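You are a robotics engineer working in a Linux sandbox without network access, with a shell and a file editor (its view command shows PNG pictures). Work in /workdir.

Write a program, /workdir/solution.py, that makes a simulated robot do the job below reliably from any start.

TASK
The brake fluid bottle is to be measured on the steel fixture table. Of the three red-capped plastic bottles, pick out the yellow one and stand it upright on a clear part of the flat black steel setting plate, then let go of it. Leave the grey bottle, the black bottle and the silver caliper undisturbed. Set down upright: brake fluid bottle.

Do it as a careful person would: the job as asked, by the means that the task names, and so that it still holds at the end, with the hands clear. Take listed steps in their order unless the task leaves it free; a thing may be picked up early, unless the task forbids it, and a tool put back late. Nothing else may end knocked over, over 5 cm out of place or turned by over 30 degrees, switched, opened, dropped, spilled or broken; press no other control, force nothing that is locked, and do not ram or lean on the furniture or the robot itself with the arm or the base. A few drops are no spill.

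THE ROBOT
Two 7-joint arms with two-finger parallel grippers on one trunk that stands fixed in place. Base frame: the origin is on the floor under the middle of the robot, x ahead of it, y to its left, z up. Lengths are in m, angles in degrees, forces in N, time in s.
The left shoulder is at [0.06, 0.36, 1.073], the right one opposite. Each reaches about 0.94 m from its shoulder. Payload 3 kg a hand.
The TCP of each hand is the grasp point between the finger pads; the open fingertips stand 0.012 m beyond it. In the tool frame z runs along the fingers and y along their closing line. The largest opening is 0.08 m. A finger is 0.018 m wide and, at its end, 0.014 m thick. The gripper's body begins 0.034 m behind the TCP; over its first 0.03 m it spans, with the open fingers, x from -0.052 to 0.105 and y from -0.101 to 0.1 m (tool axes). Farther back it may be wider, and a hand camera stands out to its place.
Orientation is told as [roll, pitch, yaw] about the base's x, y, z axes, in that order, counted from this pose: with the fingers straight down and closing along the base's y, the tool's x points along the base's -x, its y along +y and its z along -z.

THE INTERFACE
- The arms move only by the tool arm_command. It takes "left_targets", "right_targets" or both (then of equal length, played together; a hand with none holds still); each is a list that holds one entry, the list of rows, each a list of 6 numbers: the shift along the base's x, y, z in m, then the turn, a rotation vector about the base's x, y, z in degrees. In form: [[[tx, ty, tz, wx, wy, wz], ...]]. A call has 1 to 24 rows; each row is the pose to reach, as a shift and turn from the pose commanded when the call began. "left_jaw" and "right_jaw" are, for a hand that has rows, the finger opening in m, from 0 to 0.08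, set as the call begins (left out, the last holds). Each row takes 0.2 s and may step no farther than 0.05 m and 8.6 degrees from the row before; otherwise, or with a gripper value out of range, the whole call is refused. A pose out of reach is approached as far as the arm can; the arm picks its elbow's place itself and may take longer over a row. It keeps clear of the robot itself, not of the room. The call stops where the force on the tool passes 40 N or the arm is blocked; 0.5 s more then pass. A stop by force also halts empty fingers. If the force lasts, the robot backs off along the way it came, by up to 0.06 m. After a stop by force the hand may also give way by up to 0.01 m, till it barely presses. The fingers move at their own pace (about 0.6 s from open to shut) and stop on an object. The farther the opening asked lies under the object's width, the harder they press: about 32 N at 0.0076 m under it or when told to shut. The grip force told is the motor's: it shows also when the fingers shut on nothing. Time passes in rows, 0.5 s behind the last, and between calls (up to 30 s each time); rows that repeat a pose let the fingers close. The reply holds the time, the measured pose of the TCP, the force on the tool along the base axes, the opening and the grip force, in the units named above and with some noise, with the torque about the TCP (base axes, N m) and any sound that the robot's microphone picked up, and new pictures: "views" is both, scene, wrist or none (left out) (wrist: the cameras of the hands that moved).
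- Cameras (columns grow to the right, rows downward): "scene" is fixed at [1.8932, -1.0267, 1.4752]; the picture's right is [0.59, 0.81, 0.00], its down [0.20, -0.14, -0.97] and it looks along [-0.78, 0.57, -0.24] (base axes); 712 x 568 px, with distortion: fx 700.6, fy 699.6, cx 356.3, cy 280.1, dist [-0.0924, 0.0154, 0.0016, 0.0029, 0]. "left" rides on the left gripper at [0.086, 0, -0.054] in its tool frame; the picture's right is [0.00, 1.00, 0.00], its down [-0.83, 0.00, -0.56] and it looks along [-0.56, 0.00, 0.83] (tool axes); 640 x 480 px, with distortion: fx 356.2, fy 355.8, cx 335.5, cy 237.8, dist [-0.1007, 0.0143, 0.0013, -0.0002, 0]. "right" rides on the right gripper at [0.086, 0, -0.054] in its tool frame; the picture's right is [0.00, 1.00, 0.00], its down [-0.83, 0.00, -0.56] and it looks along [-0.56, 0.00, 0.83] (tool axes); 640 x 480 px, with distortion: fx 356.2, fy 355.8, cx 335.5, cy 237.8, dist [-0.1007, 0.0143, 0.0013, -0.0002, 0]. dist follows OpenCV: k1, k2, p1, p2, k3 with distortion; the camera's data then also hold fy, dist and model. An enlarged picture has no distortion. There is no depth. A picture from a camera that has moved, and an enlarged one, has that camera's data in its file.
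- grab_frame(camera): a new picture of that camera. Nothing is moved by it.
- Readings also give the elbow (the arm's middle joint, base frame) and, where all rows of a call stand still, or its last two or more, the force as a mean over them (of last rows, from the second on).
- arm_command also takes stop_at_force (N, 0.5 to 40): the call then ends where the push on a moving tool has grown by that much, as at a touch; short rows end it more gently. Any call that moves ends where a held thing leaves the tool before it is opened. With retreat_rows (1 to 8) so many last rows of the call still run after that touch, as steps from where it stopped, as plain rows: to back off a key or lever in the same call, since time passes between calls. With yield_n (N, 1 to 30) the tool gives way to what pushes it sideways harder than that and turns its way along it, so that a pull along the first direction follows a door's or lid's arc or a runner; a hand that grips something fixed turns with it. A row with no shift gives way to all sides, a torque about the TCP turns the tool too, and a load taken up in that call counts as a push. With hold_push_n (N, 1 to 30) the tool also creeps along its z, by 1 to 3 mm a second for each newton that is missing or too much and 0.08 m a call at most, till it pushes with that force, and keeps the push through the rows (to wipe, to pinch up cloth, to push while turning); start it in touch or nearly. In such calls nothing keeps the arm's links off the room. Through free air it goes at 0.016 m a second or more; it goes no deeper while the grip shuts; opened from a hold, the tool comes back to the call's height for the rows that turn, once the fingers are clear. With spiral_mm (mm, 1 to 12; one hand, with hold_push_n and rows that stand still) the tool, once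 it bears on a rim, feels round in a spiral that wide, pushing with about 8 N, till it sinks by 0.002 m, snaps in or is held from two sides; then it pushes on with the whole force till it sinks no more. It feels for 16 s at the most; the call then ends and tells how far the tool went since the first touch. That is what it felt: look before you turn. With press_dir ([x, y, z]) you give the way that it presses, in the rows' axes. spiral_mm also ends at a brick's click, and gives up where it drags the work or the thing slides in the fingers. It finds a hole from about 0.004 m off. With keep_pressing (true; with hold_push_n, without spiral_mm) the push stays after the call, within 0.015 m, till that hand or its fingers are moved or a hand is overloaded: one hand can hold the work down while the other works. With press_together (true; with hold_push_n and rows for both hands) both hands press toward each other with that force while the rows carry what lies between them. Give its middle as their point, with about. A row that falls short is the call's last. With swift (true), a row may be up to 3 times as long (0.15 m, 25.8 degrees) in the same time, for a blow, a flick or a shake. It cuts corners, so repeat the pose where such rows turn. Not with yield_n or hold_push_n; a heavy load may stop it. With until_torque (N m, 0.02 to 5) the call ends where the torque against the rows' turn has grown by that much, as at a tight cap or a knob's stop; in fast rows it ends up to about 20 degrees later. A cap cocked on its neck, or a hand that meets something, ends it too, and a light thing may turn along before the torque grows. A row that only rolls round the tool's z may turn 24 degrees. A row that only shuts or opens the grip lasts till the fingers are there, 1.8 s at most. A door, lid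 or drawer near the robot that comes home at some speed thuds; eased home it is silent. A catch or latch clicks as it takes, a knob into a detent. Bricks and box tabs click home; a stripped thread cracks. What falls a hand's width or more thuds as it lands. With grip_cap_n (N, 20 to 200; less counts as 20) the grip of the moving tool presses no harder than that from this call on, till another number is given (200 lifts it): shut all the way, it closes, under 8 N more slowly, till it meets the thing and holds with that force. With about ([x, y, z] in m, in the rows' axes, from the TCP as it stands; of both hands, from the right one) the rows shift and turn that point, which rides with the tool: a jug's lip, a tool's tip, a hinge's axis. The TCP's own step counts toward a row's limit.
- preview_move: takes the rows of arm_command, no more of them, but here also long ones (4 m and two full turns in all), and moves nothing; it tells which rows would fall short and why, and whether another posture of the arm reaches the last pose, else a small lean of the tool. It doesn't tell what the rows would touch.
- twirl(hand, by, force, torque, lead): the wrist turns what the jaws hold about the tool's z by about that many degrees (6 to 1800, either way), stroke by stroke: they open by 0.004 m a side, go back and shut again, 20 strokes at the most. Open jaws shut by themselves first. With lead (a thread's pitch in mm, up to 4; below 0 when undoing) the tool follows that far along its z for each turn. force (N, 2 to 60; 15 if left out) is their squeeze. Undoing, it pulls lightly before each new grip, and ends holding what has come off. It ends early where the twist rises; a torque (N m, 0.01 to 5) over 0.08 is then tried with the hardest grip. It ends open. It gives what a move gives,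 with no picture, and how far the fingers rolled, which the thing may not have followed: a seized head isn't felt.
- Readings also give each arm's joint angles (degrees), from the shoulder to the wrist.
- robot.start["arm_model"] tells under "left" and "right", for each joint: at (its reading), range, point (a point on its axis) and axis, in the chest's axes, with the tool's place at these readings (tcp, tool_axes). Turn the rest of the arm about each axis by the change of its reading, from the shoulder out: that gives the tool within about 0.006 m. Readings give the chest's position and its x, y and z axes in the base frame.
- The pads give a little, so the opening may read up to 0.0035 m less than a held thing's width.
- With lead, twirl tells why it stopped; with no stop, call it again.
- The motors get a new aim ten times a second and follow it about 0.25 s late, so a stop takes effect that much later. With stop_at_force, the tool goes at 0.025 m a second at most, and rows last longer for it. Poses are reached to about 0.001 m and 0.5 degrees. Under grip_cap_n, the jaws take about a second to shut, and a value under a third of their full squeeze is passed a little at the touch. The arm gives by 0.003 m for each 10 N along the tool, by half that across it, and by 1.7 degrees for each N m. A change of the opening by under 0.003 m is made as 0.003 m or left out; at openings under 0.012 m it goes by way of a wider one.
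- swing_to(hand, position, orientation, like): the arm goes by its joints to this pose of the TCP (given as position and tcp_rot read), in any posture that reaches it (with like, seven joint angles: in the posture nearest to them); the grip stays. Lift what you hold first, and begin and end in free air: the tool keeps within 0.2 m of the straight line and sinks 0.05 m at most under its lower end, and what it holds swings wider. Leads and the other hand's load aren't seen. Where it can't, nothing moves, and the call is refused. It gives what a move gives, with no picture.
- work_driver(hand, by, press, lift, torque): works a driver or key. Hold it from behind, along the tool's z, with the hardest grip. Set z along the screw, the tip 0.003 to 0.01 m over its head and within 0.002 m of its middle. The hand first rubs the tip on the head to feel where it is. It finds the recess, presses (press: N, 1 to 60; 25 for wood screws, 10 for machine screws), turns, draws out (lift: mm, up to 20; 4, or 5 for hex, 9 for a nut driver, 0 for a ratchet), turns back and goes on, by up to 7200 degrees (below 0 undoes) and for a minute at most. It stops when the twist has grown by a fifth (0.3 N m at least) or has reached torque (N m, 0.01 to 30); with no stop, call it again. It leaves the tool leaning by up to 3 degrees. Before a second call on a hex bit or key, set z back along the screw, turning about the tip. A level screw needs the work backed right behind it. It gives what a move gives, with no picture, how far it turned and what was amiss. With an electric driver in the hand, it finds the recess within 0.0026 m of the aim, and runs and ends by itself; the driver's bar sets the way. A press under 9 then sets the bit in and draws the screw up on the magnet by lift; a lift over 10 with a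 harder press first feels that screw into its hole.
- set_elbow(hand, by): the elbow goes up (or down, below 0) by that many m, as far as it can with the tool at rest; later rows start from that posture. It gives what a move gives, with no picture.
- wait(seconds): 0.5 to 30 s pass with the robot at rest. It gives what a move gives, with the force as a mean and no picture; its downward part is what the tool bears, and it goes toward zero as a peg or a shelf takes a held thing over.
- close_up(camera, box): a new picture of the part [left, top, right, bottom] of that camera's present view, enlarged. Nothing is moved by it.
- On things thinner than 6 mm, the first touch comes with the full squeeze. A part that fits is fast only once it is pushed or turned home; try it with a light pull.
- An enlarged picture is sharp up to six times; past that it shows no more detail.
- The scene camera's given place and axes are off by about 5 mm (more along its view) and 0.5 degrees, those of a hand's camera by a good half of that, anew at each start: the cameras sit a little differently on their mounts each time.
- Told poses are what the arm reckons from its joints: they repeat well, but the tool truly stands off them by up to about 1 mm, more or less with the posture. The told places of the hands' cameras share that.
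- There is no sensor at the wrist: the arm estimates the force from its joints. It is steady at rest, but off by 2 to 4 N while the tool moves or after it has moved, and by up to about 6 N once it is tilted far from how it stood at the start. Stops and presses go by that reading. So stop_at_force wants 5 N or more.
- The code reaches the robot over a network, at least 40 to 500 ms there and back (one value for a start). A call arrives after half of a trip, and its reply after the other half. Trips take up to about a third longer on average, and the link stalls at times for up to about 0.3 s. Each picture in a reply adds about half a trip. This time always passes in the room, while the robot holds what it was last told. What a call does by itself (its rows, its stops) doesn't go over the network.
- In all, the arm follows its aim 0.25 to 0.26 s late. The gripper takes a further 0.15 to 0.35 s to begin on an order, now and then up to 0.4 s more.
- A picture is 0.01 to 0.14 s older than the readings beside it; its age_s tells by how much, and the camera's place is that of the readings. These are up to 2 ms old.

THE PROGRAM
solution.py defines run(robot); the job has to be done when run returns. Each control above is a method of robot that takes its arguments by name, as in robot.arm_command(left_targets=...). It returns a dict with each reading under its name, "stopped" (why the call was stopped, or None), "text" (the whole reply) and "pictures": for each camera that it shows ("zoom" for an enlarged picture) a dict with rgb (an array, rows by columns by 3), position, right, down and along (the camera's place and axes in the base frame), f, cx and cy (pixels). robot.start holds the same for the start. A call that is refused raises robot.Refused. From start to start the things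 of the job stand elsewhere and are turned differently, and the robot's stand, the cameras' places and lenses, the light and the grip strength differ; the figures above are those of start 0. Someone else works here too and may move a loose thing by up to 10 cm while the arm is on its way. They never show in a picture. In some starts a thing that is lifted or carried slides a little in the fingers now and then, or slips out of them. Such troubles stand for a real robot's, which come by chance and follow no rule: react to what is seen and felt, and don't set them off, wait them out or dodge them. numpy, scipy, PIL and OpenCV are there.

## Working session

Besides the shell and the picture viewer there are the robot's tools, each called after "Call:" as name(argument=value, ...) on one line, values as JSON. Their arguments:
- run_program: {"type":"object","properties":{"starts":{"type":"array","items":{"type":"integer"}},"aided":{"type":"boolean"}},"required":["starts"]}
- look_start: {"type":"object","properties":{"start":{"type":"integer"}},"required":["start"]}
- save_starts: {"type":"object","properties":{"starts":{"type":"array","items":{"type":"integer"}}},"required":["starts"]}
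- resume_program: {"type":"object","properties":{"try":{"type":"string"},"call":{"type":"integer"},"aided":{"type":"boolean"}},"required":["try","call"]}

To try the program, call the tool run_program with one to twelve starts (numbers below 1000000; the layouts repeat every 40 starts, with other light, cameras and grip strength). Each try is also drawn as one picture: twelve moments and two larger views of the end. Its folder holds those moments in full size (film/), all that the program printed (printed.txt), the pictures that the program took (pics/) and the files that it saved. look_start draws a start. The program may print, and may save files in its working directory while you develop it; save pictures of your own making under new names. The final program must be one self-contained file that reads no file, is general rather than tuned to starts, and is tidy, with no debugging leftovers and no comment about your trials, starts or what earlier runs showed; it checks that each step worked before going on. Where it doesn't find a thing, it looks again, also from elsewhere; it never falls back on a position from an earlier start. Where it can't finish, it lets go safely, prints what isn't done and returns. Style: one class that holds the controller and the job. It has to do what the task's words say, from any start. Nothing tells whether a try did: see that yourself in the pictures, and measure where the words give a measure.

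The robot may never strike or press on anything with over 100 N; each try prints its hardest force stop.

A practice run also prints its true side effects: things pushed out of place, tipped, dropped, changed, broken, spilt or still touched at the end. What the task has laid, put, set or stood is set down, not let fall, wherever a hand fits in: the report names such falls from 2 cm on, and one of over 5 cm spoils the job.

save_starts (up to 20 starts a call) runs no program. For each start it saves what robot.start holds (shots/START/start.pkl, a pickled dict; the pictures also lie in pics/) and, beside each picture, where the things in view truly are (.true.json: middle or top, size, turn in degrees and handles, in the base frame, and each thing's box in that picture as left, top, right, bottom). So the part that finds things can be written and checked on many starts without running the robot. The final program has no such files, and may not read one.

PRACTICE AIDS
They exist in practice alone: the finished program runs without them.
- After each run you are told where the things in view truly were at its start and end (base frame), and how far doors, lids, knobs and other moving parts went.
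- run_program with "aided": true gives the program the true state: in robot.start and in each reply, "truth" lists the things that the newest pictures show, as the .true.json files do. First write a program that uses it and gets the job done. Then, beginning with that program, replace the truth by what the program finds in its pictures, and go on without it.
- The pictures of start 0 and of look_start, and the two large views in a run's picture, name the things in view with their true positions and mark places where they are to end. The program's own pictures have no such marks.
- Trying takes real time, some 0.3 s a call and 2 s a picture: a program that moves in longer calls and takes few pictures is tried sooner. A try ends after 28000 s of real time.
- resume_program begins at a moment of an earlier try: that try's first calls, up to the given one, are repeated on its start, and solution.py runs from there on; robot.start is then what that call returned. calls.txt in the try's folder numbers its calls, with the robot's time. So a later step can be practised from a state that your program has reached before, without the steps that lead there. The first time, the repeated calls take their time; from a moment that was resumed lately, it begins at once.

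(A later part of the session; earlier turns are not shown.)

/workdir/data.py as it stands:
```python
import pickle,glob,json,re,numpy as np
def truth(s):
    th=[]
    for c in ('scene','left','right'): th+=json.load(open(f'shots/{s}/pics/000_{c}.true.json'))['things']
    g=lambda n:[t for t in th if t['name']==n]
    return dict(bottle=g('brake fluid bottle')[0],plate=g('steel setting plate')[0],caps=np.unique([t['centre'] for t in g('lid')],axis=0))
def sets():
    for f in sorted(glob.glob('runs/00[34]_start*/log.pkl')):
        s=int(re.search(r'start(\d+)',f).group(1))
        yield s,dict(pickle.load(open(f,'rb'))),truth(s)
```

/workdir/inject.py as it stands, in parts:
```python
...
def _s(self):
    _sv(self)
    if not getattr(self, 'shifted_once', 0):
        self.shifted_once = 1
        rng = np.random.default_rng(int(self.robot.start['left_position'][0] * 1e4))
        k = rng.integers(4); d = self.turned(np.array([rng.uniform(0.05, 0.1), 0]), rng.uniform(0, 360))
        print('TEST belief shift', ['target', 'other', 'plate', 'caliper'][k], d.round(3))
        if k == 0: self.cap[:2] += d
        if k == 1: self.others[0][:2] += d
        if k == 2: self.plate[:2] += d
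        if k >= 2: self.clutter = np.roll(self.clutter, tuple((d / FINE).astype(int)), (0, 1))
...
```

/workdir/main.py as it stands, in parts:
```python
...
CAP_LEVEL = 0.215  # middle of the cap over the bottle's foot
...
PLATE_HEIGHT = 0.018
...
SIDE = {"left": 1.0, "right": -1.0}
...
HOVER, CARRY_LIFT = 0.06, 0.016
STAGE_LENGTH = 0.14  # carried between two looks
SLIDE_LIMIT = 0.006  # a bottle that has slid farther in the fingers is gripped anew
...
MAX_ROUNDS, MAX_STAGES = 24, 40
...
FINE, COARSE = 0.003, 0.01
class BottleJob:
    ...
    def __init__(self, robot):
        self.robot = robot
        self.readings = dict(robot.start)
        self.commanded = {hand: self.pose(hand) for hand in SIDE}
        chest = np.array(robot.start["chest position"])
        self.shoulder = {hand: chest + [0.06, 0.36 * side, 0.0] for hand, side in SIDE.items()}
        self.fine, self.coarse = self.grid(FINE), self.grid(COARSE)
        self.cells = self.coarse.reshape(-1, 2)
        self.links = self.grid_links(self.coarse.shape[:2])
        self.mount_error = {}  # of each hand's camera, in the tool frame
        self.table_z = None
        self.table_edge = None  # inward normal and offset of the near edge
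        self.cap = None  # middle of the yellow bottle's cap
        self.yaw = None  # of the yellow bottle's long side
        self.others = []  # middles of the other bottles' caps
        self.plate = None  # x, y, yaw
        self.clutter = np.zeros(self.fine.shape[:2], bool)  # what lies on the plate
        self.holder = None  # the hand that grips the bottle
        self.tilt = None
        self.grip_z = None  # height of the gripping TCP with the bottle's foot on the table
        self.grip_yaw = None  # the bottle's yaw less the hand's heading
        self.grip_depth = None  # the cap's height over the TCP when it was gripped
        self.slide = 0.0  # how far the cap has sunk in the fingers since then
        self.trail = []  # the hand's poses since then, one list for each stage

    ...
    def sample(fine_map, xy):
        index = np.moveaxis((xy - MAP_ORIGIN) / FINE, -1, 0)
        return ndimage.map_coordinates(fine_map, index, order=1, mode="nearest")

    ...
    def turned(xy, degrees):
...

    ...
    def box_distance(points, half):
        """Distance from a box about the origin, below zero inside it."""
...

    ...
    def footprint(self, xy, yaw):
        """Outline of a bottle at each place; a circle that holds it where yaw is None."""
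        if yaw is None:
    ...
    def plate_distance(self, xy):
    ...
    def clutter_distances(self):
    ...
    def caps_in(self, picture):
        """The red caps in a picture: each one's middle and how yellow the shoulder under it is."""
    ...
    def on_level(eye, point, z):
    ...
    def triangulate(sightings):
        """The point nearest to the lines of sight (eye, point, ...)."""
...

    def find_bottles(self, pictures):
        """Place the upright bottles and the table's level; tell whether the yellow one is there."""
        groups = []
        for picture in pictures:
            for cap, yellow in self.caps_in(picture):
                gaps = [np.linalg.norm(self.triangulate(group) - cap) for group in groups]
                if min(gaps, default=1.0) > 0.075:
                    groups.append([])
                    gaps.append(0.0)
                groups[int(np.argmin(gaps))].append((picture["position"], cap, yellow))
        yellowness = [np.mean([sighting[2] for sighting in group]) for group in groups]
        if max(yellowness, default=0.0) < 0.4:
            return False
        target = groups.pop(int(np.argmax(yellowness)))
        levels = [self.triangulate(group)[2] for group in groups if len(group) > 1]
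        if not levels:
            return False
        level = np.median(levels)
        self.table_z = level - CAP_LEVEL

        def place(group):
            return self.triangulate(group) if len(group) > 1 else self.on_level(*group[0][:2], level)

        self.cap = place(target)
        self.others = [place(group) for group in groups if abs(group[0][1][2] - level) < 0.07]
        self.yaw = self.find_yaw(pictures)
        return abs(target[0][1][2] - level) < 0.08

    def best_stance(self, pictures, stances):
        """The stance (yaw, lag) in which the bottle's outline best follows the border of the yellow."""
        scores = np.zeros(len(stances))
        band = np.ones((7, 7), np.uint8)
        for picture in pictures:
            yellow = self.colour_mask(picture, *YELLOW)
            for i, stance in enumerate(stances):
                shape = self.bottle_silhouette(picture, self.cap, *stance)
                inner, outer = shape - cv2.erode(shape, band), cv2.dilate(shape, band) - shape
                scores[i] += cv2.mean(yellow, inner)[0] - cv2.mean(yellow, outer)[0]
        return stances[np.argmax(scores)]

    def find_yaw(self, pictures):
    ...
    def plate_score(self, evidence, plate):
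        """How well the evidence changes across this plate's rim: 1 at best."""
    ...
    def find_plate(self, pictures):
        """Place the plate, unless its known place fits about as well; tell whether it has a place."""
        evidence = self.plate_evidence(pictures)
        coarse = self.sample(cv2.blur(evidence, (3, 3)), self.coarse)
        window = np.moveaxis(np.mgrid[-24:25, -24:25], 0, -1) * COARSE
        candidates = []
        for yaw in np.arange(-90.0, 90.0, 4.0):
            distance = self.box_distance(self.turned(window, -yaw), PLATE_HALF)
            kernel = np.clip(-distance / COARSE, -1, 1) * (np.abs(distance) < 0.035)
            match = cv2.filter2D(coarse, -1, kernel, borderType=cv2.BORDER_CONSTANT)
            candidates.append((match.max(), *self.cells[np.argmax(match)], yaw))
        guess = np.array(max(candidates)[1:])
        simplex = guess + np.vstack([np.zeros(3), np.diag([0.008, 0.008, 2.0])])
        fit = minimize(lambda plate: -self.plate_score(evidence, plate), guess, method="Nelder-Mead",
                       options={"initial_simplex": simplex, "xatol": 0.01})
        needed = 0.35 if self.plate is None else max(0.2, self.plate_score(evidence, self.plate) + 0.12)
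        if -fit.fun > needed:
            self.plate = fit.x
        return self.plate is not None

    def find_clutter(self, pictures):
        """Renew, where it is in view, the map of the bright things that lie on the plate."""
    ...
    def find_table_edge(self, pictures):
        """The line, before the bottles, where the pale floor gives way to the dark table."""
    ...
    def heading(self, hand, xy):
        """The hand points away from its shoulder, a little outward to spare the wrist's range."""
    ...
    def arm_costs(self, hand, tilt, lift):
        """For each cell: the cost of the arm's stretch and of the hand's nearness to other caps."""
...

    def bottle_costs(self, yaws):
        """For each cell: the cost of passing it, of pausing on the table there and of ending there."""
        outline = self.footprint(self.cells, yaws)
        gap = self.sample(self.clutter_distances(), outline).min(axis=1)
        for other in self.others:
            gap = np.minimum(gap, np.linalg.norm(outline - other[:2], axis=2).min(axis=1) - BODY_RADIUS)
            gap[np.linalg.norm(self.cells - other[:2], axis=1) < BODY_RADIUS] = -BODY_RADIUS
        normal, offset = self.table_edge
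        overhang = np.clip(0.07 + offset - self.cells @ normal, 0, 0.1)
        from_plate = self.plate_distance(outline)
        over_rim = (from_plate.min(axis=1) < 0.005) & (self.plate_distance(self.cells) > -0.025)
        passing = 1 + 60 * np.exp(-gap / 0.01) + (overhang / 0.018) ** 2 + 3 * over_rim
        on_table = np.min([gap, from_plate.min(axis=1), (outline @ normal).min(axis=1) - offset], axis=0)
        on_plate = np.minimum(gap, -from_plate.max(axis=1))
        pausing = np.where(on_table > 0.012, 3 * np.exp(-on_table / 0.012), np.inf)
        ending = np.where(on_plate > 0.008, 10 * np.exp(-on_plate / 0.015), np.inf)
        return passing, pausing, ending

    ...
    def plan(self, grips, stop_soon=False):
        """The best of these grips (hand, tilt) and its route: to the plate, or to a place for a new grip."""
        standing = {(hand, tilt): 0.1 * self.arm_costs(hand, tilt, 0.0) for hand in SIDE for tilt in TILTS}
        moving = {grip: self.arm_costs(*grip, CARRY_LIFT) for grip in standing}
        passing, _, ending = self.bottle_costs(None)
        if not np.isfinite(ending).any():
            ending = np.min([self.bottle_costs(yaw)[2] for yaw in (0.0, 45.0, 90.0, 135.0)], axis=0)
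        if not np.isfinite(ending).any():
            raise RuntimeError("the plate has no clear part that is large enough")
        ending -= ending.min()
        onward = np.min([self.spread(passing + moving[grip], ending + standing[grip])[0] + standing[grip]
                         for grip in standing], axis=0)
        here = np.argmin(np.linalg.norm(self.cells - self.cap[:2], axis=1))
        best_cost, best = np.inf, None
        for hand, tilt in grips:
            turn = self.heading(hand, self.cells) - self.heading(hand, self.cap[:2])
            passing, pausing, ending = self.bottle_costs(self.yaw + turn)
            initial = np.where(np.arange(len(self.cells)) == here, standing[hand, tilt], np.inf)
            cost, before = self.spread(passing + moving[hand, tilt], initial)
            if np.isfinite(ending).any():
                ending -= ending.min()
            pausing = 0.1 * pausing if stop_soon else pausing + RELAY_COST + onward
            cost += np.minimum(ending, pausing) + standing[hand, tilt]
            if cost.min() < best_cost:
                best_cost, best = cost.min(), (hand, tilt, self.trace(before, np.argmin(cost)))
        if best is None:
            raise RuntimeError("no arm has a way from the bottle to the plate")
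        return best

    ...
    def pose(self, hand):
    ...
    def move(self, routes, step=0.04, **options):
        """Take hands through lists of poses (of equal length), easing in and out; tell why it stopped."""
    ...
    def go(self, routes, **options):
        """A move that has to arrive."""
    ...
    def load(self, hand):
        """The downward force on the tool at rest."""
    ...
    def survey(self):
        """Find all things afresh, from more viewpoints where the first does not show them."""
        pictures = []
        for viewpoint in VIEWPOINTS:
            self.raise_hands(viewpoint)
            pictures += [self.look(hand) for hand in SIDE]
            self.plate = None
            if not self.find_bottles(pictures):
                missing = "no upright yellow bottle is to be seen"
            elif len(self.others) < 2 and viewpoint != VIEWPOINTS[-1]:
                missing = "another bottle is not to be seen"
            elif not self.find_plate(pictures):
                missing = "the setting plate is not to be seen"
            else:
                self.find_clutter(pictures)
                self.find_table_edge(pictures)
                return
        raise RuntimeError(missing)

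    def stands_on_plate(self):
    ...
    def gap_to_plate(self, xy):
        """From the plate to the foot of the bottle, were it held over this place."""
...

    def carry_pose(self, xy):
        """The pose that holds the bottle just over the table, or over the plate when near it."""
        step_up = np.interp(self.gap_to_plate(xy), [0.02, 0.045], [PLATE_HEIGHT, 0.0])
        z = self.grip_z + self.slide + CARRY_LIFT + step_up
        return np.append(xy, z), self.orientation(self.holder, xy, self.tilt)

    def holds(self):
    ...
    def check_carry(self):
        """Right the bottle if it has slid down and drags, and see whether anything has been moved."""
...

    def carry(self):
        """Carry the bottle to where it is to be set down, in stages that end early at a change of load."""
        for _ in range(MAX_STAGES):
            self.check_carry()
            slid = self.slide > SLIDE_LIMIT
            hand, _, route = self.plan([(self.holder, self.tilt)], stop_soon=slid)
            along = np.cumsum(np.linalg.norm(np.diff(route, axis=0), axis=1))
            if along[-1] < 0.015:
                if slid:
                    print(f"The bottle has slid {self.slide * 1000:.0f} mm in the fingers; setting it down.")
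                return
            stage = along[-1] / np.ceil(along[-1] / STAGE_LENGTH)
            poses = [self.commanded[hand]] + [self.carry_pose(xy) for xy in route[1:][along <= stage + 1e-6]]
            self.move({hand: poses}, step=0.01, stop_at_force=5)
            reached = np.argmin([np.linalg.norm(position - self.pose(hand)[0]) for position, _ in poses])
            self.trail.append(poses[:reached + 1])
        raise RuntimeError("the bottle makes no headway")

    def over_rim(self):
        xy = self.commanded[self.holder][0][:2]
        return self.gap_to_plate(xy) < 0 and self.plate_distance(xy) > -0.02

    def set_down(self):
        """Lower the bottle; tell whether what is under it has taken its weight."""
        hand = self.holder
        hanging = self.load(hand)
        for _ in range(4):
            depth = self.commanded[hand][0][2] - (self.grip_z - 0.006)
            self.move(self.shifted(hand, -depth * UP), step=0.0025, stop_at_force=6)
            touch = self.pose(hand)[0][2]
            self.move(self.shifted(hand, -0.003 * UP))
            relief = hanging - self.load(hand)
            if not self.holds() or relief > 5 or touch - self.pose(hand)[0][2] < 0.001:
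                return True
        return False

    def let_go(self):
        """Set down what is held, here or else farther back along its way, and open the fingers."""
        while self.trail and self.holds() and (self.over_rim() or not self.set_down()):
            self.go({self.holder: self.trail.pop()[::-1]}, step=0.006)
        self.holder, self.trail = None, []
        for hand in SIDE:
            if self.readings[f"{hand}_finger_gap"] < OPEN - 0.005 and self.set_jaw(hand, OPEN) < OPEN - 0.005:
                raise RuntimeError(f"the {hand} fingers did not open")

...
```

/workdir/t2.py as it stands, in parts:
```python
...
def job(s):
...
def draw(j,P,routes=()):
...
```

```bash
cd /workdir && python - <<'E'
s=open('main.py').read()
def rep(a,b):
    global s
    assert s.count(a)==1,(s.count(a),a)
    s=s.replace(a,b)
rep("""        needed = 0.35 if self.plate is None else max(0.2, self.plate_score(evidence, self.plate) + 0.12)
        if -fit.fun > needed:
""","""        known = 0.0 if self.plate is None else self.plate_score(evidence, self.plate)
        if -fit.fun > max(0.28, known + 0.1):
""")
rep('''    def bottle_costs(self, yaws):''','''    def rim_costs(self, hand):
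        """For each cell: the cost of being at a rim off which a slipping bottle tips out between the fingers."""
        ahead = self.turned(np.array([COARSE, 0.0]), self.heading(hand, self.cells))
        slope = (self.plate_distance(self.cells + ahead) - self.plate_distance(self.cells - ahead)) / (2 * COARSE)
        return 12 * slope ** 2 * (np.abs(self.plate_distance(self.cells) - 0.015) < 0.03)

    def bottle_costs(self, yaws):''')
rep("moving = {grip: self.arm_costs(*grip, CARRY_LIFT) for grip in standing}","moving = {grip: self.arm_costs(*grip, CARRY_LIFT) + self.rim_costs(grip[0]) for grip in standing}")
i=s.index("    def carry(self):"); j=s.index("    def set_down")
s=s[:i]+'''    def carry(self):
        """Carry the bottle in stages to where it is to be set down."""
        for _ in range(MAX_STAGES):
            self.check_carry()
            slid = self.slide > SLIDE_LIMIT
            if slid:
                print(f"The bottle has slid {self.slide * 1000:.0f} mm in the fingers.")
            hand, _, route = self.plan([(self.holder, self.tilt)], stop_soon=slid)
            if np.linalg.norm(route - route[0], axis=1).max() < 0.015:
                return
            if slid:
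                self.go({hand: [self.carry_pose(route[0])]}, step=0.006)
            self.advance(route)
        raise RuntimeError("the bottle makes no headway")

    def advance(self, route):
        """Go one stage along the route, without halting over the plate's rim; stop if the load changes."""
        hand = self.holder
        along = np.cumsum(np.linalg.norm(np.diff(route, axis=0), axis=1))
        stage = along[-1] / np.ceil(along[-1] / STAGE_LENGTH)
        poses = [self.commanded[hand]]
        for xy, distance in zip(route[1:], along):
            poses.append(self.carry_pose(xy))
            if distance >= stage and not self.over_rim(xy):
                break
        self.move({hand: poses}, step=0.012, stop_at_force=5)
        reached = np.argmin([np.linalg.norm(position - self.pose(hand)[0]) for position, _ in poses])
        self.trail.append(poses[:reached + 1])

'''+s[j:]
rep('''    def carry_pose(self, xy):''','''    def over_rim(self, xy):
        return self.gap_to_plate(xy) < 0 and self.plate_distance(xy) > -0.02

    def carry_pose(self, xy):''')
rep("""        while self.trail and self.holds() and (self.over_rim() or not self.set_down()):
""","""        while self.trail and self.holds():
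            if not self.over_rim(self.pose(self.holder)[0][:2]) and self.set_down():
                break
""")
open('main.py','w').write(s)
E
cat > t13.py <<'E'
import pickle,numpy as np,cv2
import main as M
from t2 import job,draw
D=pickle.load(open('/tmp/D.pkl','rb')); seen=set(); ims=[]
for s,tp,pr in sorted(D,key=lambda d:d[0]%40):
    if s%40 in seen: continue
    seen.add(s%40)
    j,r=job(s%40); P=pr[0][1]; j.find_bottles(P); j.find_plate(P); j.find_clutter(P); j.find_table_edge(P)
    routes=[]; c0,y0=j.cap.copy(),j.yaw; txt=''; g=1
    for k in range(4):
        h,tl,rt=j.plan([(h,t_) for h in M.SIDE for t_ in M.TILTS]); routes.append((h,rt)); txt+=f' {h}{tl:.0f}'
        fp=j.footprint(rt,j.yaw+j.heading(h,rt)-j.heading(h,rt[0]))
        for o in j.others: g=min(g,j.box_distance(fp-o[:2],M.BODY_HALF).min())
        j.yaw+=j.heading(h,rt[-1])-j.heading(h,rt[0]); j.cap=np.r_[rt[-1],j.cap[2]]
        if j.stands_on_plate(): break
    fp=j.footprint(j.cap[:2],j.yaw); txt+=' gap %.0f margins %.0f %.0f'%(g*1e3,-1e3*j.plate_distance(fp).max(),1e3*j.sample(j.clutter_distances(),fp).min())
    j.cap,j.yaw=c0,y0; ims.append(draw(j,P[1],routes)[30:260,:]); print(s,txt)
while len(ims)%4: ims.append(0*ims[0])
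cv2.imwrite('m.png',cv2.resize(np.vstack([np.hstack(ims[i:i+4]) for i in range(0,len(ims),4)])[...,::-1],None,fx=.85,fy=.85,interpolation=cv2.INTER_AREA))
E
python t13.py
```

```text
80  left45 gap 47 margins 55 50
81  left45 right45 gap 40 margins 48 43
82  left45 gap 36 margins 45 63
83  left32 gap 43 margins 40 38
44  left32 gap 51 margins 49 49
45  right20 gap 40 margins 46 48
6  left45 right45 gap 29 margins 51 48
47  right45 gap 27 margins 49 51
48  left32 right20 gap 48 margins 43 46
49  right45 gap 38 margins 44 51
50  right45 gap 50 margins 48 56
11  left45 gap 29 margins 46 64
52  left20 gap -28 margins 43 47
53  right45 gap 40 margins 48 51
54  left20 right32 gap 72 margins 50 54
55  left45 gap 58 margins 48 52
56  left45 gap 51 margins 54 52
57  left32 gap 38 margins 39 41
58  right20 gap 32 margins 53 51
59  left20 right20 gap 51 margins 56 53
```

View /workdir/m.png

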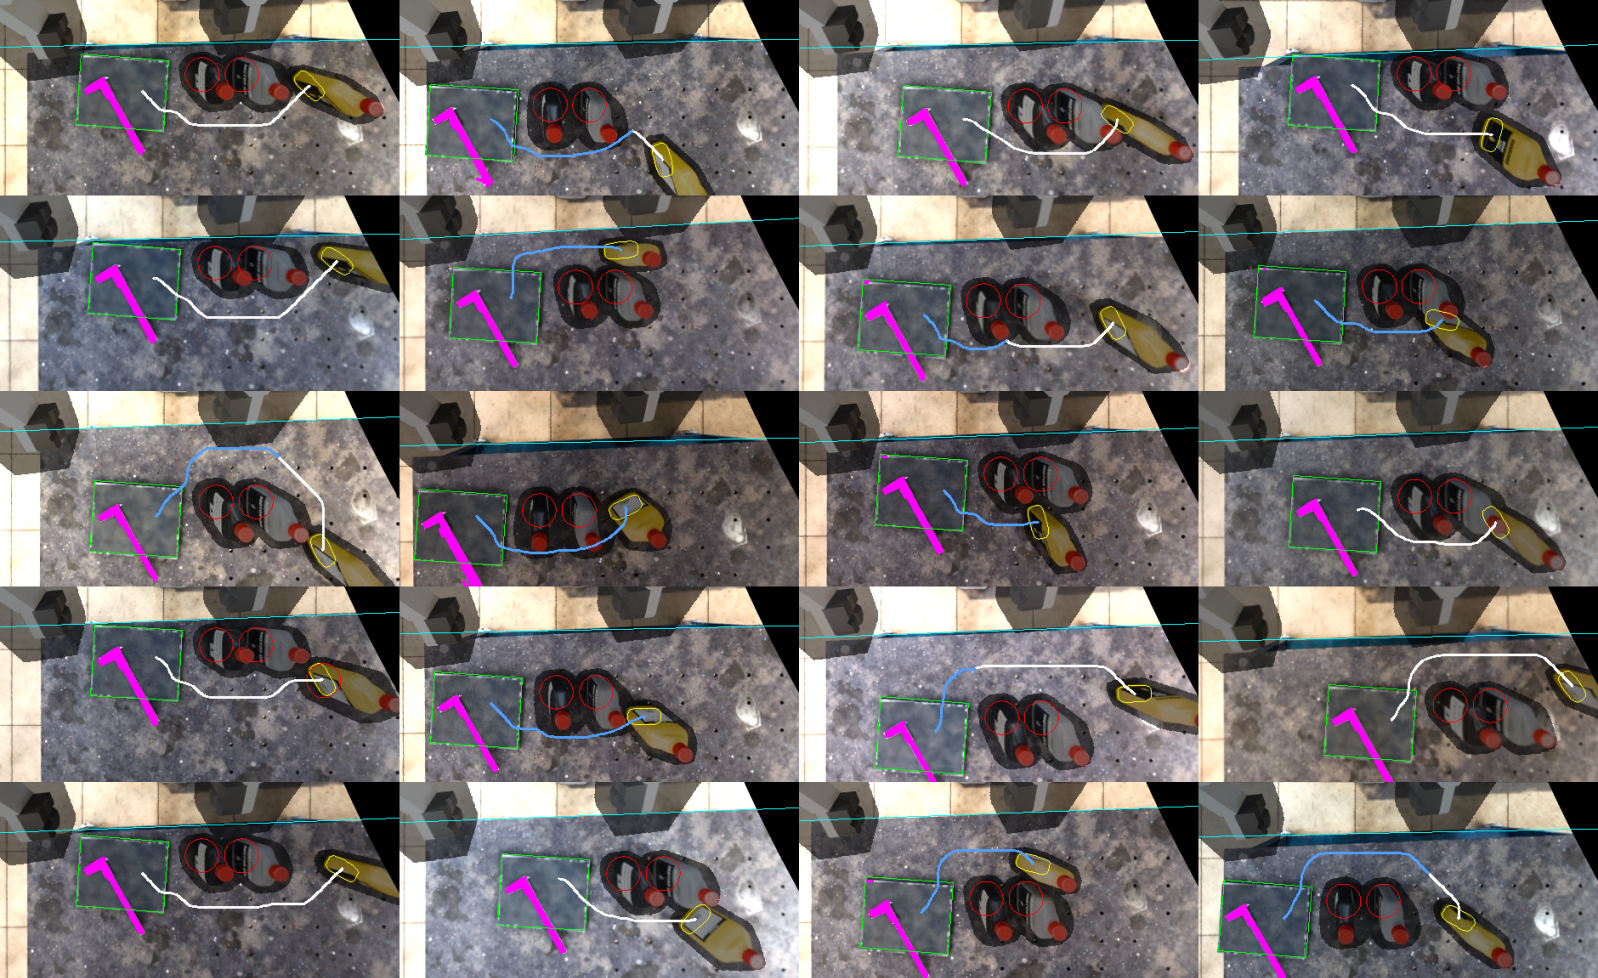

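```bash
cd /workdir && python - <<'E'
s=open('main.py').read()
i=s.index("    def find_bottles"); j=s.index("    def best_stance")
s=s[:i]+'''    def group_caps(self, pictures):
        """The sightings (eye, point, yellowness) of caps at the bottles' common height, by bottle."""
        seen = [(picture["position"], *found) for picture in pictures for found in self.caps_in(picture)]
        level = np.median([cap[2] for _, cap, _ in seen]) if seen else None
        groups = []
        for eye, cap, yellow in seen:
            if abs(cap[2] - level) > 0.09:
                continue
            cap = self.on_level(eye, cap, level)
            gaps = [np.inf if group[-1][0] is eye else np.linalg.norm(self.triangulate(group) - cap)
                    for group in groups]
            if min(gaps, default=np.inf) < 0.07:
                groups[int(np.argmin(gaps))].append((eye, cap, yellow))
            else:
                groups.append([(eye, cap, yellow)])
        return groups

    def find_bottles(self, pictures):
        """Place the upright bottles and the table's level; tell whether the yellow one is there."""
        groups = self.group_caps(pictures)
        votes = [sum(yellow - 0.4 for _, _, yellow in group) for group in groups]
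        if max(votes, default=0.0) <= 0:
            return False
        target = groups.pop(int(np.argmax(votes)))
        levels = [self.triangulate(group)[2] for group in groups if len(group) > 1]
        if not levels:
            return False
        level = np.median(levels)
        self.table_z = level - CAP_LEVEL
        self.cap, *self.others = [self.triangulate(group) if len(group) > 1 else self.on_level(*group[0][:2], level)
                                  for group in [target] + groups]
        self.yaw = self.find_yaw(pictures)
        return True

'''+s[j:]
s=s.replace("return 12 * slope","return 6 * slope")
open('main.py','w').write(s)
E
cat > t14.py <<'E'
import pickle,numpy as np,cv2
from main import *
from t2 import job
D=pickle.load(open('/tmp/D.pkl','rb'))
for s,tp,pr in D:
    j,r=job(0); out=[]
    for R,P,tr in pr:
        if [h for h in SIDE if R[h+'_finger_gap']<0.06]: continue
        ok=j.find_bottles(P); G=j.group_caps(P)
        sp=max(np.linalg.norm(g[0][1]-g[-1][1]) for g in G)
        out.append(f"{'' if ok else 'FAIL'}{''.join(str(len(g)) for g in G)} sp{sp*1e3:.0f} e{np.linalg.norm(j.cap[:2]-tr[0][:2])*1e3:.0f} z{(j.table_z-.9)*1e3:.0f} dz{(j.cap[2]-j.table_z-tr[0][2]+.9-.104)*1e3:.0f} y{(j.yaw-tr[1]+90)%180-90:.0f}")
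    print(s,out[0],'|',out[-1],[o for o in out[1:-1] if o[:4]!='222 '] or '')
E
python t14.py; python t13.py | paste - -
```

```text
83 221 sp1 e1 z2 dz0 y1 | 222 sp18 e2 z2 dz-0 y-1 
82 222 sp13 e6 z-2 dz-3 y-1 | 221 sp12 e15 z-3 dz-18 y-1 
81 222 sp7 e1 z2 dz0 y-2 | 221 sp3 e9 z3 dz-18 y4 
80 222 sp4 e2 z1 dz1 y0 | 222 sp19 e3 z1 dz-1 y1 
6 221 sp8 e1 z1 dz0 y0 | 222 sp14 e2 z1 dz-1 y-1 
59 222 sp5 e2 z-1 dz-1 y-1 | 221 sp7 e16 z-0 dz-18 y4 
57 221 sp5 e3 z1 dz0 y0 | 222 sp18 e2 z1 dz-1 y1 
56 212 sp7 e2 z2 dz0 y-2 | 222 sp19 e2 z2 dz-1 y1 ['212 sp4 e1 z2 dz-1 y-1']
46 222 sp8 e8 z-1 dz-0 y0 | 221 sp8 e16 z-3 dz-18 y0 
19 222 sp4 e5 z-1 dz-1 y-1 | 221 sp6 e17 z-1 dz-18 y7 
17 221 sp6 e9 z-4 dz0 y0 | 222 sp9 e5 z-3 dz-4 y-2 
11 221 sp4 e1 z0 dz0 y-1 | 221 sp14 e13 z1 dz-18 y2 
58 222 sp5 e1 z1 dz-1 y2 | 221 sp4 e12 z1 dz-18 y2 
55 122 sp19 e1 z-2 dz0 y-2 | 222 sp14 e0 z-2 dz-0 y-1 
54 222 sp7 e4 z0 dz2 y1 | 221 sp11 e18 z-0 dz-18 y5 
53 222 sp5 e2 z-3 dz-0 y0 | 221 sp4 e14 z-2 dz-18 y12 
52 222 sp7 e3 z1 dz-3 y0 | 221 sp6 e6 z0 dz-18 y1 
51 222 sp12 e5 z7 dz1 y-4 | 222 sp18 e5 z7 dz-3 y-1 
50 222 sp3 e1 z5 dz-0 y0 | 222 sp19 e3 z5 dz-1 y-1 
49 222 sp11 e2 z1 dz-1 y-3 | 221 sp10 e8 z1 dz-18 y-4 
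48 221 sp8 e2 z-1 dz0 y0 | 222 sp7 e5 z-1 dz-5 y0 
47 222 sp13 e1 z1 dz1 y0 | 222 sp24 e1 z2 dz-2 y0 
45 222 sp5 e1 z-0 dz-1 y1 | 221 sp4 e12 z-1 dz-18 y0 
44 122 sp5 e1 z-3 dz0 y-2 | 222 sp18 e5 z-2 dz1 y3 
43 222 sp13 e9 z-7 dz-4 y-2 | 222 sp14 e2 z-6 dz0 y-8 
42 222 sp6 e5 z-3 dz0 y-1 | 222 sp10 e8 z-4 dz-6 y1 
41 222 sp6 e11 z-6 dz5 y1 | 221 sp11 e11 z-5 dz-18 y3 
40 222 sp13 e2 z5 dz-1 y0 | 222 sp26 e2 z5 dz-2 y1 
80  left45 gap 47 margins 55 50	81  left45 right45 gap 40 margins 48 43
82  left45 gap 36 margins 49 59	83  left32 gap 51 margins 40 38
44  left32 gap 54 margins 48 49	45  right20 gap 40 margins 46 48
6  left20 right20 gap 39 margins 42 49	47  right45 gap 27 margins 49 51
48  left32 right20 gap 55 margins 43 46	49  right32 gap 62 margins 44 51
50  right45 gap 49 margins 48 56	11  left45 gap 31 margins 46 64
52  left20 gap 53 margins 44 48	53  right45 gap 40 margins 48 50
54  left20 right32 gap 72 margins 52 54	55  left45 gap 58 margins 48 52
56  left45 gap 51 margins 54 52	57  left32 gap 38 margins 39 41
58  right20 gap 32 margins 53 51	59  left20 right20 gap 52 margins 56 53
```

```bash
cd /workdir && python - <<'E'
s=open('main.py').read()
def rep(a,b):
    global s
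    assert s.count(a)==1,(s.count(a),a)
    s=s.replace(a,b)
rep('''        level = np.median(levels)
        self.table_z = level - CAP_LEVEL
        self.cap, *self.others = [self.triangulate(group) if len(group) > 1 else self.on_level(*group[0][:2], level)
                                  for group in [target] + groups]
''','''        self.table_z = np.median(levels) - CAP_LEVEL
        self.cap, *self.others = [self.place_cap(group) for group in [target] + groups]
''')
rep('''    def find_bottles(self''','''    def place_cap(self, sightings):
        """A cap's middle; seen only once, it is taken to be of a bottle on the plate or on the table."""
        if len(sightings) > 1:
            return self.triangulate(sightings)
        low, high = (self.on_level(*sightings[0][:2], self.table_z + CAP_LEVEL + z) for z in (0, PLATE_HEIGHT))
        return high if self.plate is not None and self.plate_distance(high[:2]) < 0 else low

    def find_bottles(self''')
rep('''            else:
                self.find_clutter(pictures)
''','''            else:
                self.find_bottles(pictures)  # more exactly, now that the plate is known
                self.find_clutter(pictures)
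''')
rep('''            self.plate = None
            if not self.find_bottles''','''            self.plate, self.clutter = None, np.zeros_like(self.clutter)
            if not self.find_bottles''') if False else None
open('main.py','w').write(s)
E
sed -i 's/k = rng.integers(4)/k = rng.integers(2)/' inject.py
cat main.py inject.py devtail.py > solution.py; python -c "import solution"
```

```text
(no output)
```

Call:
run_program(starts=[80,82,83,57,47,49,51,53], aided=true)

```text
start 80: the program ran to its end; ended at 149 s after 81 calls; force stops 0; side effects: none; picture: runs/011_start80/film.png
truly, at the start (base frame, m): brake fluid bottle middle [0.631, 0.34, 1.011], turned 45.0 degrees; steel setting plate middle [0.659, -0.323, 0.909], turned -4.0 degrees; lid middle [0.591, 0.1, 1.115], turned 0.0 degrees; lid middle [0.631, 0.34, 1.115], turned 45.0 degrees; lid middle [0.591, -0.04, 1.115], turned 0.0 degrees; motor oil bottle middle [0.591, 0.1, 1.011], turned 0.0 degrees; motor oil bottle middle [0.591, -0.04, 1.011], turned 0.0 degrees; vernier caliper middle [0.745, -0.342, 0.92], turned 29.0 degrees; caliper slide middle [0.643, -0.389, 0.923], slid to 0.0 (shut 0.0, open 0.14)
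truly, at the end (base frame, m): brake fluid bottle middle [0.651, -0.249, 1.029], turned 5.0 degrees; steel setting plate middle [0.659, -0.323, 0.909], turned -4.0 degrees
truly, parts that move: caliper slide slides from 0 (shut) to 140 (open) mm: 0 at the start, 0 to 0 on the way, 0 at the end
TEST belief shift other [-0.048  0.05 ]
TEST slip at rim 0.018 -0.017
The bottle has slid 17 mm in the fingers.
The bottle has slid 17 mm in the fingers.
The bottle has slid 20 mm in the fingers.
The bottle has slid 20 mm in the fingers.
Done: the brake fluid bottle stands upright on a clear part of the plate.

start 82: the program ran to its end; ended at 149 s after 80 calls; force stops 0; side effects: none; picture: runs/011_start82/film.png
truly, at the start (base frame, m): brake fluid bottle middle [0.744, 0.37, 1.011], turned 55.0 degrees; steel setting plate middle [0.767, -0.235, 0.909], turned -4.0 degrees; lid middle [0.7, 0.048, 1.115], turned 0.0 degrees; motor oil bottle middle [0.7, 0.048, 1.011], turned 0.0 degrees; caliper slide middle [0.751, -0.301, 0.923], slid to 0.0 (shut 0.0, open 0.14); vernier caliper middle [0.853, -0.254, 0.92], turned 29.0 degrees; lid middle [0.7, 0.188, 1.115], turned 0.0 degrees
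truly, at the end (base frame, m): brake fluid bottle middle [0.759, -0.18, 1.029], turned 22.0 degrees; steel setting plate middle [0.767, -0.235, 0.909], turned -4.0 degrees
truly, parts that move: caliper slide slides from 0 (shut) to 140 (open) mm: 0 at the start, 0 to 0 on the way, 0 at the end; fixture power switch turns from 0 (shut) to 90 (open) degrees: 0 at the start, 0 to 0 on the way, 0 at the end
TEST belief shift other [-0.029 -0.061]
TEST slip at rim 0.014 -0.028
The bottle has slid 16 mm in the fingers.
The bottle has slid 16 mm in the fingers.
The bottle has slid 16 mm in the fingers.
Done: the brake fluid bottle stands upright on a clear part of the plate.

start 83: the program ran to its end; ended at 129 s after 100 calls; force stops 0; side effects: motor oil tipped; picture: runs/011_start83/film.png
truly, at the start (base frame, m): brake fluid bottle middle [0.805, 0.285, 1.011], turned -16.0 degrees; steel setting plate middle [0.655, -0.273, 0.909], turned -4.0 degrees; lid middle [0.588, 0.15, 1.115], turned 0.0 degrees; lid middle [0.588, 0.01, 1.115], turned 0.0 degrees; motor oil bottle middle [0.588, 0.15, 1.011], turned 0.0 degrees; motor oil bottle middle [0.588, 0.01, 1.011], turned 0.0 degrees; lid middle [0.805, 0.285, 1.115], turned -16.0 degrees; caliper slide middle [0.639, -0.339, 0.923], slid to 0.0 (shut 0.0, open 0.14); vernier caliper middle [0.741, -0.292, 0.92], turned 29.0 degrees
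truly, at the end (base frame, m): brake fluid bottle middle [0.872, -0.009, 0.929], turned -65.0 degrees; steel setting plate middle [0.655, -0.273, 0.909], turned -4.0 degrees
truly, parts that move: caliper slide slides from 0 (shut) to 140 (open) mm: 0 at the start, 0 to 0 on the way, 0 at the end
TEST belief shift other [ 0.057 -0.023]
The bottle has slid 26 mm in the fingers.
TEST slip at rim 0.012 -0.039
Starting over: the bottle has slipped from the fingers
Starting over: no upright yellow bottle is to be seen
Starting over: no upright yellow bottle is to be seen
Starting over: no upright yellow bottle is to be seen
Not done: the brake fluid bottle is not known to stand on the plate (no upright yellow bottle is to be seen).

start 57: the program ran to its end; ended at 86 s after 48 calls; force stops 0; side effects: none; picture: runs/011_start57/film.png
truly, at the start (base frame, m): brake fluid bottle middle [0.809, 0.294, 1.011], turned 135.0 degrees; steel setting plate middle [0.717, -0.244, 0.909], turned -4.0 degrees; lid middle [0.65, 0.179, 1.115], turned 0.0 degrees; motor oil bottle middle [0.65, 0.179, 1.011], turned 0.0 degrees; lid middle [0.65, 0.039, 1.115], turned 0.0 degrees; lid middle [0.809, 0.294, 1.115], turned 135.0 degrees; motor oil bottle middle [0.65, 0.039, 1.011], turned 0.0 degrees; caliper slide middle [0.701, -0.31, 0.923], slid to 0.0 (shut 0.0, open 0.14); vernier caliper middle [0.803, -0.263, 0.92], turned 29.0 degrees
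truly, at the end (base frame, m): brake fluid bottle middle [0.68, -0.193, 1.029], turned 95.0 degrees; steel setting plate middle [0.717, -0.244, 0.909], turned -4.0 degrees
truly, parts that move: caliper slide slides from 0 (shut) to 140 (open) mm: 0 at the start, 0 to 0 on the way, 0 at the end; fixture power switch turns from 0 (shut) to 90 (open) degrees: 0 at the start, 0 to 0 on the way, 0 at the end; fixture test button slides from 0 (shut) to 5 (open) mm: -0 at the start, -0 to -0 on the way, -0 at the end
TEST belief shift other [-0.074 -0.001]
TEST slip at rim 0.011 -0.048
The bottle has slid 15 mm in the fingers.
The bottle has slid 15 mm in the fingers.
The bottle has slid 15 mm in the fingers.
Done: the brake fluid bottle stands upright on a clear part of the plate.

start 47: the program ran to its end; ended at 169 s after 91 calls; force stops 0; side effects: none; picture: runs/011_start47/film.png
truly, at the start (base frame, m): brake fluid bottle middle [0.769, 0.108, 1.011], turned 75.0 degrees; steel setting plate middle [0.717, -0.398, 0.909], turned -4.0 degrees; lid middle [0.65, 0.025, 1.115], turned 0.0 degrees; lid middle [0.769, 0.108, 1.115], turned 75.0 degrees; motor oil bottle middle [0.65, 0.025, 1.011], turned 0.0 degrees; lid middle [0.65, -0.115, 1.115], turned 0.0 degrees; motor oil bottle middle [0.65, -0.115, 1.011], turned 0.0 degrees; caliper slide middle [0.701, -0.464, 0.923], slid to 0.0 (shut 0.0, open 0.14); vernier caliper middle [0.803, -0.417, 0.92], turned 29.0 degrees
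truly, at the end (base frame, m): brake fluid bottle middle [0.698, -0.339, 1.029], turned 46.0 degrees; steel setting plate middle [0.717, -0.398, 0.909], turned -4.0 degrees
truly, parts that move: caliper slide slides from 0 (shut) to 140 (open) mm: 0 at the start, 0 to 0 on the way, 0 at the end
TEST belief shift other [ 0.054 -0.001]
TEST slip at rim 0.013 -0.042
The bottle has slid 18 mm in the fingers.
The bottle has slid 18 mm in the fingers.
Done: the brake fluid bottle stands upright on a clear part of the plate.

start 49: the program ran to its end; ended at 167 s after 75 calls; force stops 0; side effects: none; picture: runs/011_start49/film.png
truly, at the start (base frame, m): brake fluid bottle middle [0.741, 0.045, 1.011], turned 120.0 degrees; steel setting plate middle [0.817, -0.543, 0.909], turned -4.0 degrees; lid middle [0.75, -0.26, 1.115], turned 0.0 degrees; lid middle [0.741, 0.045, 1.115], turned 120.0 degrees; lid middle [0.75, -0.12, 1.115], turned 0.0 degrees; motor oil bottle middle [0.75, -0.26, 1.011], turned 0.0 degrees; motor oil bottle middle [0.75, -0.12, 1.011], turned 0.0 degrees
truly, at the end (base frame, m): brake fluid bottle middle [0.761, -0.489, 1.029], turned 84.0 degrees; steel setting plate middle [0.817, -0.543, 0.909], turned -4.0 degrees
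truly, parts that move: caliper slide slides from 0 (shut) to 140 (open) mm: 0 at the start, 0 to 0 on the way, 0 at the end
TEST belief shift other [-0.06   0.049]
TEST slip at rim 0.015 -0.044
The bottle has slid 18 mm in the fingers.
The bottle has slid 18 mm in the fingers.
Done: the brake fluid bottle stands upright on a clear part of the plate.

start 51: the program ran to its end; ended at 176 s after 112 calls; force stops 0; side effects: motor oil tipped; motor oil was dropped, not set down; picture: runs/011_start51/film.png
truly, at the start (base frame, m): brake fluid bottle middle [0.791, 0.298, 1.011], turned -146.0 degrees; steel setting plate middle [0.767, -0.271, 0.909], turned -4.0 degrees; lid middle [0.7, 0.012, 1.115], turned 0.0 degrees; motor oil bottle middle [0.7, 0.012, 1.011], turned 0.0 degrees; caliper slide middle [0.751, -0.337, 0.923], slid to 0.0 (shut 0.0, open 0.14); vernier caliper middle [0.853, -0.29, 0.92], turned 29.0 degrees; lid middle [0.7, 0.152, 1.115], turned 0.0 degrees; motor oil bottle middle [0.7, 0.152, 1.011], turned 0.0 degrees
truly, at the end (base frame, m): brake fluid bottle middle [0.348, -0.242, 0.029], turned -123.0 degrees; steel setting plate middle [0.767, -0.271, 0.909], turned -4.0 degrees
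truly, parts that move: caliper slide slides from 0 (shut) to 140 (open) mm: 0 at the start, 0 to 0 on the way, 0 at the end
TEST belief shift other [0.027 0.06 ]
TEST slip at rim 0.012 -0.039
Starting over: the bottle has slipped from the fingers
Starting over: no upright yellow bottle is to be seen
Starting over: no upright yellow bottle is to be seen
Starting over: no upright yellow bottle is to be seen
Not done: the brake fluid bottle is not known to stand on the plate (no upright yellow bottle is to be seen).

start 53: the program ran to its end; ended at 199 s after 95 calls; force stops 0; side effects: none; picture: runs/011_start53/film.png
truly, at the start (base frame, m): brake fluid bottle middle [0.786, 0.112, 1.011], turned 90.0 degrees; steel setting plate middle [0.767, -0.481, 0.909], turned -4.0 degrees; lid middle [0.7, -0.058, 1.115], turned 0.0 degrees; lid middle [0.786, 0.112, 1.115], turned 90.0 degrees; lid middle [0.7, -0.198, 1.115], turned 0.0 degrees; motor oil bottle middle [0.7, -0.058, 1.011], turned 0.0 degrees; motor oil bottle middle [0.7, -0.198, 1.011], turned 0.0 degrees; caliper slide middle [0.751, -0.547, 0.923], slid to 0.0 (shut 0.0, open 0.14); vernier caliper middle [0.853, -0.5, 0.92], turned 29.0 degrees
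truly, at the end (base frame, m): brake fluid bottle middle [0.741, -0.434, 1.029], turned 57.0 degrees; steel setting plate middle [0.767, -0.481, 0.909], turned -4.0 degrees
truly, parts that move: caliper slide slides from 0 (shut) to 140 (open) mm: 0 at the start, 0 to 0 on the way, 0 at the end
TEST belief shift other [0.066 0.06 ]
TEST slip at rim 0.019 -0.039
The bottle has slid 18 mm in the fingers.
The bottle has slid 18 mm in the fingers.
Done: the brake fluid bottle stands upright on a clear part of the plate.
```

```bash
cd /workdir && for s in 80 82 83 57 47 49 51 53; do echo -n "$s: "; grep -E '^(survey|check_carry) cap' runs/011_start$s/log.txt | sed -E 's/^(.).*oth (.*) clut.*/\1 \2/' | head -3 | tr -d ' ' | tr '\n' ' '; echo; done; sed -e 's/plate \[.*clut//' -e 's/\[[-0-9, ]*\] F/F/' -e 's/(.* hand): //' runs/011_start83/log.txt | grep -E -m1 -B5 -A11 'slide 0.026' | cut -c1-125; sed -e 's/plate \[.*clut//' -e 's/\[[-0-9, ]*\] F/F/' -e 's/(.* hand): //' runs/011_start80/log.txt | grep -E -m1 -A22 'mv . [0-9.]+ 1 ' | grep -v wait | cut -c1-125
```

```text
80: s[[0.544,0.151],[0.592,-0.038]] c[[0.592,0.102],[0.592,-0.038]] c[[0.592,0.102],[0.592,-0.038]] 
82: s[[0.675,0.126],[0.703,0.046]] c[[0.702,0.186],[0.703,0.046]] c[[0.702,0.186],[0.703,0.046]] 
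83: s[[0.646,0.126],[0.589,0.01]] c[[0.589,0.15],[0.589,0.01]] s[[0.588,0.149],[0.589,0.01]] 
57: s[[0.578,0.178],[0.652,0.039]] c[[0.653,0.181],[0.652,0.039]] c[[0.653,0.181],[0.652,0.039]] 
47: s[[0.704,0.025],[0.649,-0.114]] c[[0.652,0.027],[0.649,-0.114]] s[[0.649,0.026],[0.649,-0.114]] 
49: s[[0.691,-0.07],[0.751,-0.259]] c[[0.691,-0.07],[0.751,-0.259]] c[[0.691,-0.07],[0.751,-0.259]] 
51: s[[0.723,0.212],[0.696,0.013]] c[[0.695,0.152],[0.696,0.013]] c[[0.695,0.152],[0.696,0.013]] 
53: s[[0.767,0.003],[0.702,-0.197]] c[[0.7,-0.057],[0.702,-0.197]] s[[0.701,-0.057],[0.702,-0.197]] 
   mv l 18.6 9 [0.8042, 0.2857, 1.1108] F [1.2, -0.4, -0.1] g 0.08 0.0  
   mv l 20.9 5 [0.8043, 0.2854, 1.1109] F [1.4, -1.4, -0.2] g 0.039 36.8  
   mv l 22.5 5 [0.8042, 0.2847, 1.1294] F [3.4, -1.0, 0.6] g 0.0387 37.1  
pick cap [0.805, 0.285, 1.115] 165.0 slide 0.0  1038 ([0.805, 0.285, 1.012], -16.0, 0, 0.9)
   wait 0.8 -0.3
check_carry cap [0.804, 0.285, 1.107] 164.971 slide 0.026  1038 ([0.804, 0.284, 1.012], -16.0, 0, 0.9)
 plan left 32.0 [0.804, 0.285] {'stop_soon': np.True_}
   wait 1.0 -0.4
   mv l 28.3 11 [0.8047, 0.2847, 1.1295] F [1.4, -0.4, -1.2] g 0.0386 37.0 stopped in row 4 the force on the tool changed by 
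   mv l 29.4 3 [0.8047, 0.285, 1.1296] F [2.4, -1.4, 4.4] g 0.0386 36.8  
   wait 4.4 -0.3
   mv l 32.9 5 [0.8047, 0.2847, 1.1298] F [1.1, 0.1, -2.1] g 0.08 0.1  
   mv l 36.9 17 [0.4196, 0.2605, 1.5596] F [2.5, -0.9, -2.1] g 0.08 0.1  
   mv r 36.9 17 [0.4201, -0.2599, 1.56] F [1.2, 0.6, 0.4] g 0.08 0.1  
survey cap [0.806, 0.283, 1.113] 165.0 slide 0.026  1038 tab 0.902 0.51 10 ([0.804, 0.284, 1.011], -16.0, 0, 0.9)
 plan left 32.0 [0.63, -0.21] 
   mv l 43.8 16 [0.8061, 0.2838, 1.1698] F [0.7, -1.7, -1.4] g 0.08 0.0  
   mv l 63.0 1 [0.7207, -0.1498, 1.1464] F [0.8, 0.5, 1.7] g 0.0442 1.1  
   mv l 64.9 1 [0.7205, -0.1497, 1.1454] F [2.1, 0.1, 1.6] g 0.0388 36.5  
check_carry cap [0.721, -0.15, 1.132] 9.349 slide 0.017  772 ([0.721, -0.151, 1.029], 14.0, 0, 0.918)
 plan left 45.0 [0.72, -0.11] {'stop_soon': np.True_}
   mv l 70.3 5 [0.7206, -0.1495, 1.1611] F [0.9, -0.9, -9.6] g 0.0388 37.2  
   mv l 72.7 6 [0.7203, -0.1104, 1.1602] F [0.2, -1.7, -8.6] g 0.0388 37.5  
check_carry cap [0.72, -0.11, 1.146] 11.54 slide 0.017  783 ([0.721, -0.112, 1.044], 16.0, 0, 0.933)
 plan left 45.0 [0.72, -0.11] {'stop_soon': np.True_}
   mv l 80.8 13 [0.7198, -0.1097, 1.1309] F [0.7, 0.2, -7.8] g 0.0388 36.9  
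   mv l 82.5 12 [0.7196, -0.1094, 1.1278] F [0.7, -0.7, -5.0] g 0.0388 37.2 stopped in row 5 the force on the tool changed by
   mv l 83.8 3 [0.7197, -0.1096, 1.1277] F [1.2, -1.0, 0.6] g 0.0388 37.0  
   mv l 87.9 5 [0.7193, -0.1095, 1.1279] F [1.0, 0.0, -0.4] g 0.0796 0.1  
   mv l 92.3 19 [0.4198, 0.2597, 1.5593] F [1.0, -0.1, -0.5] g 0.0796 0.1  
   mv r 92.3 19 [0.4205, -0.2596, 1.5597] F [2.6, 1.3, 3.0] g 0.0799 0.1  
survey cap [0.721, -0.11, 1.115] 15.0 slide 0.017  993 tab 0.901 0.486 20 ([0.72, -0.112, 1.012], 16.0, 0, 0.9)
 plan right 20.0 [0.65, -0.25] 
   mv r 99.4 15 [0.7213, -0.109, 1.1713] F [0.2, 1.1, 2.1] g 0.0799 0.1  
   mv r 101.4 5 [0.7208, -0.1114, 1.1461] F [1.2, 1.1, 2.3] g 0.0799 0.1  
   mv r 104.2 9 [0.7209, -0.1118, 1.1111] F [1.9, 0.7, 2.7] g 0.0799 0.1  
```

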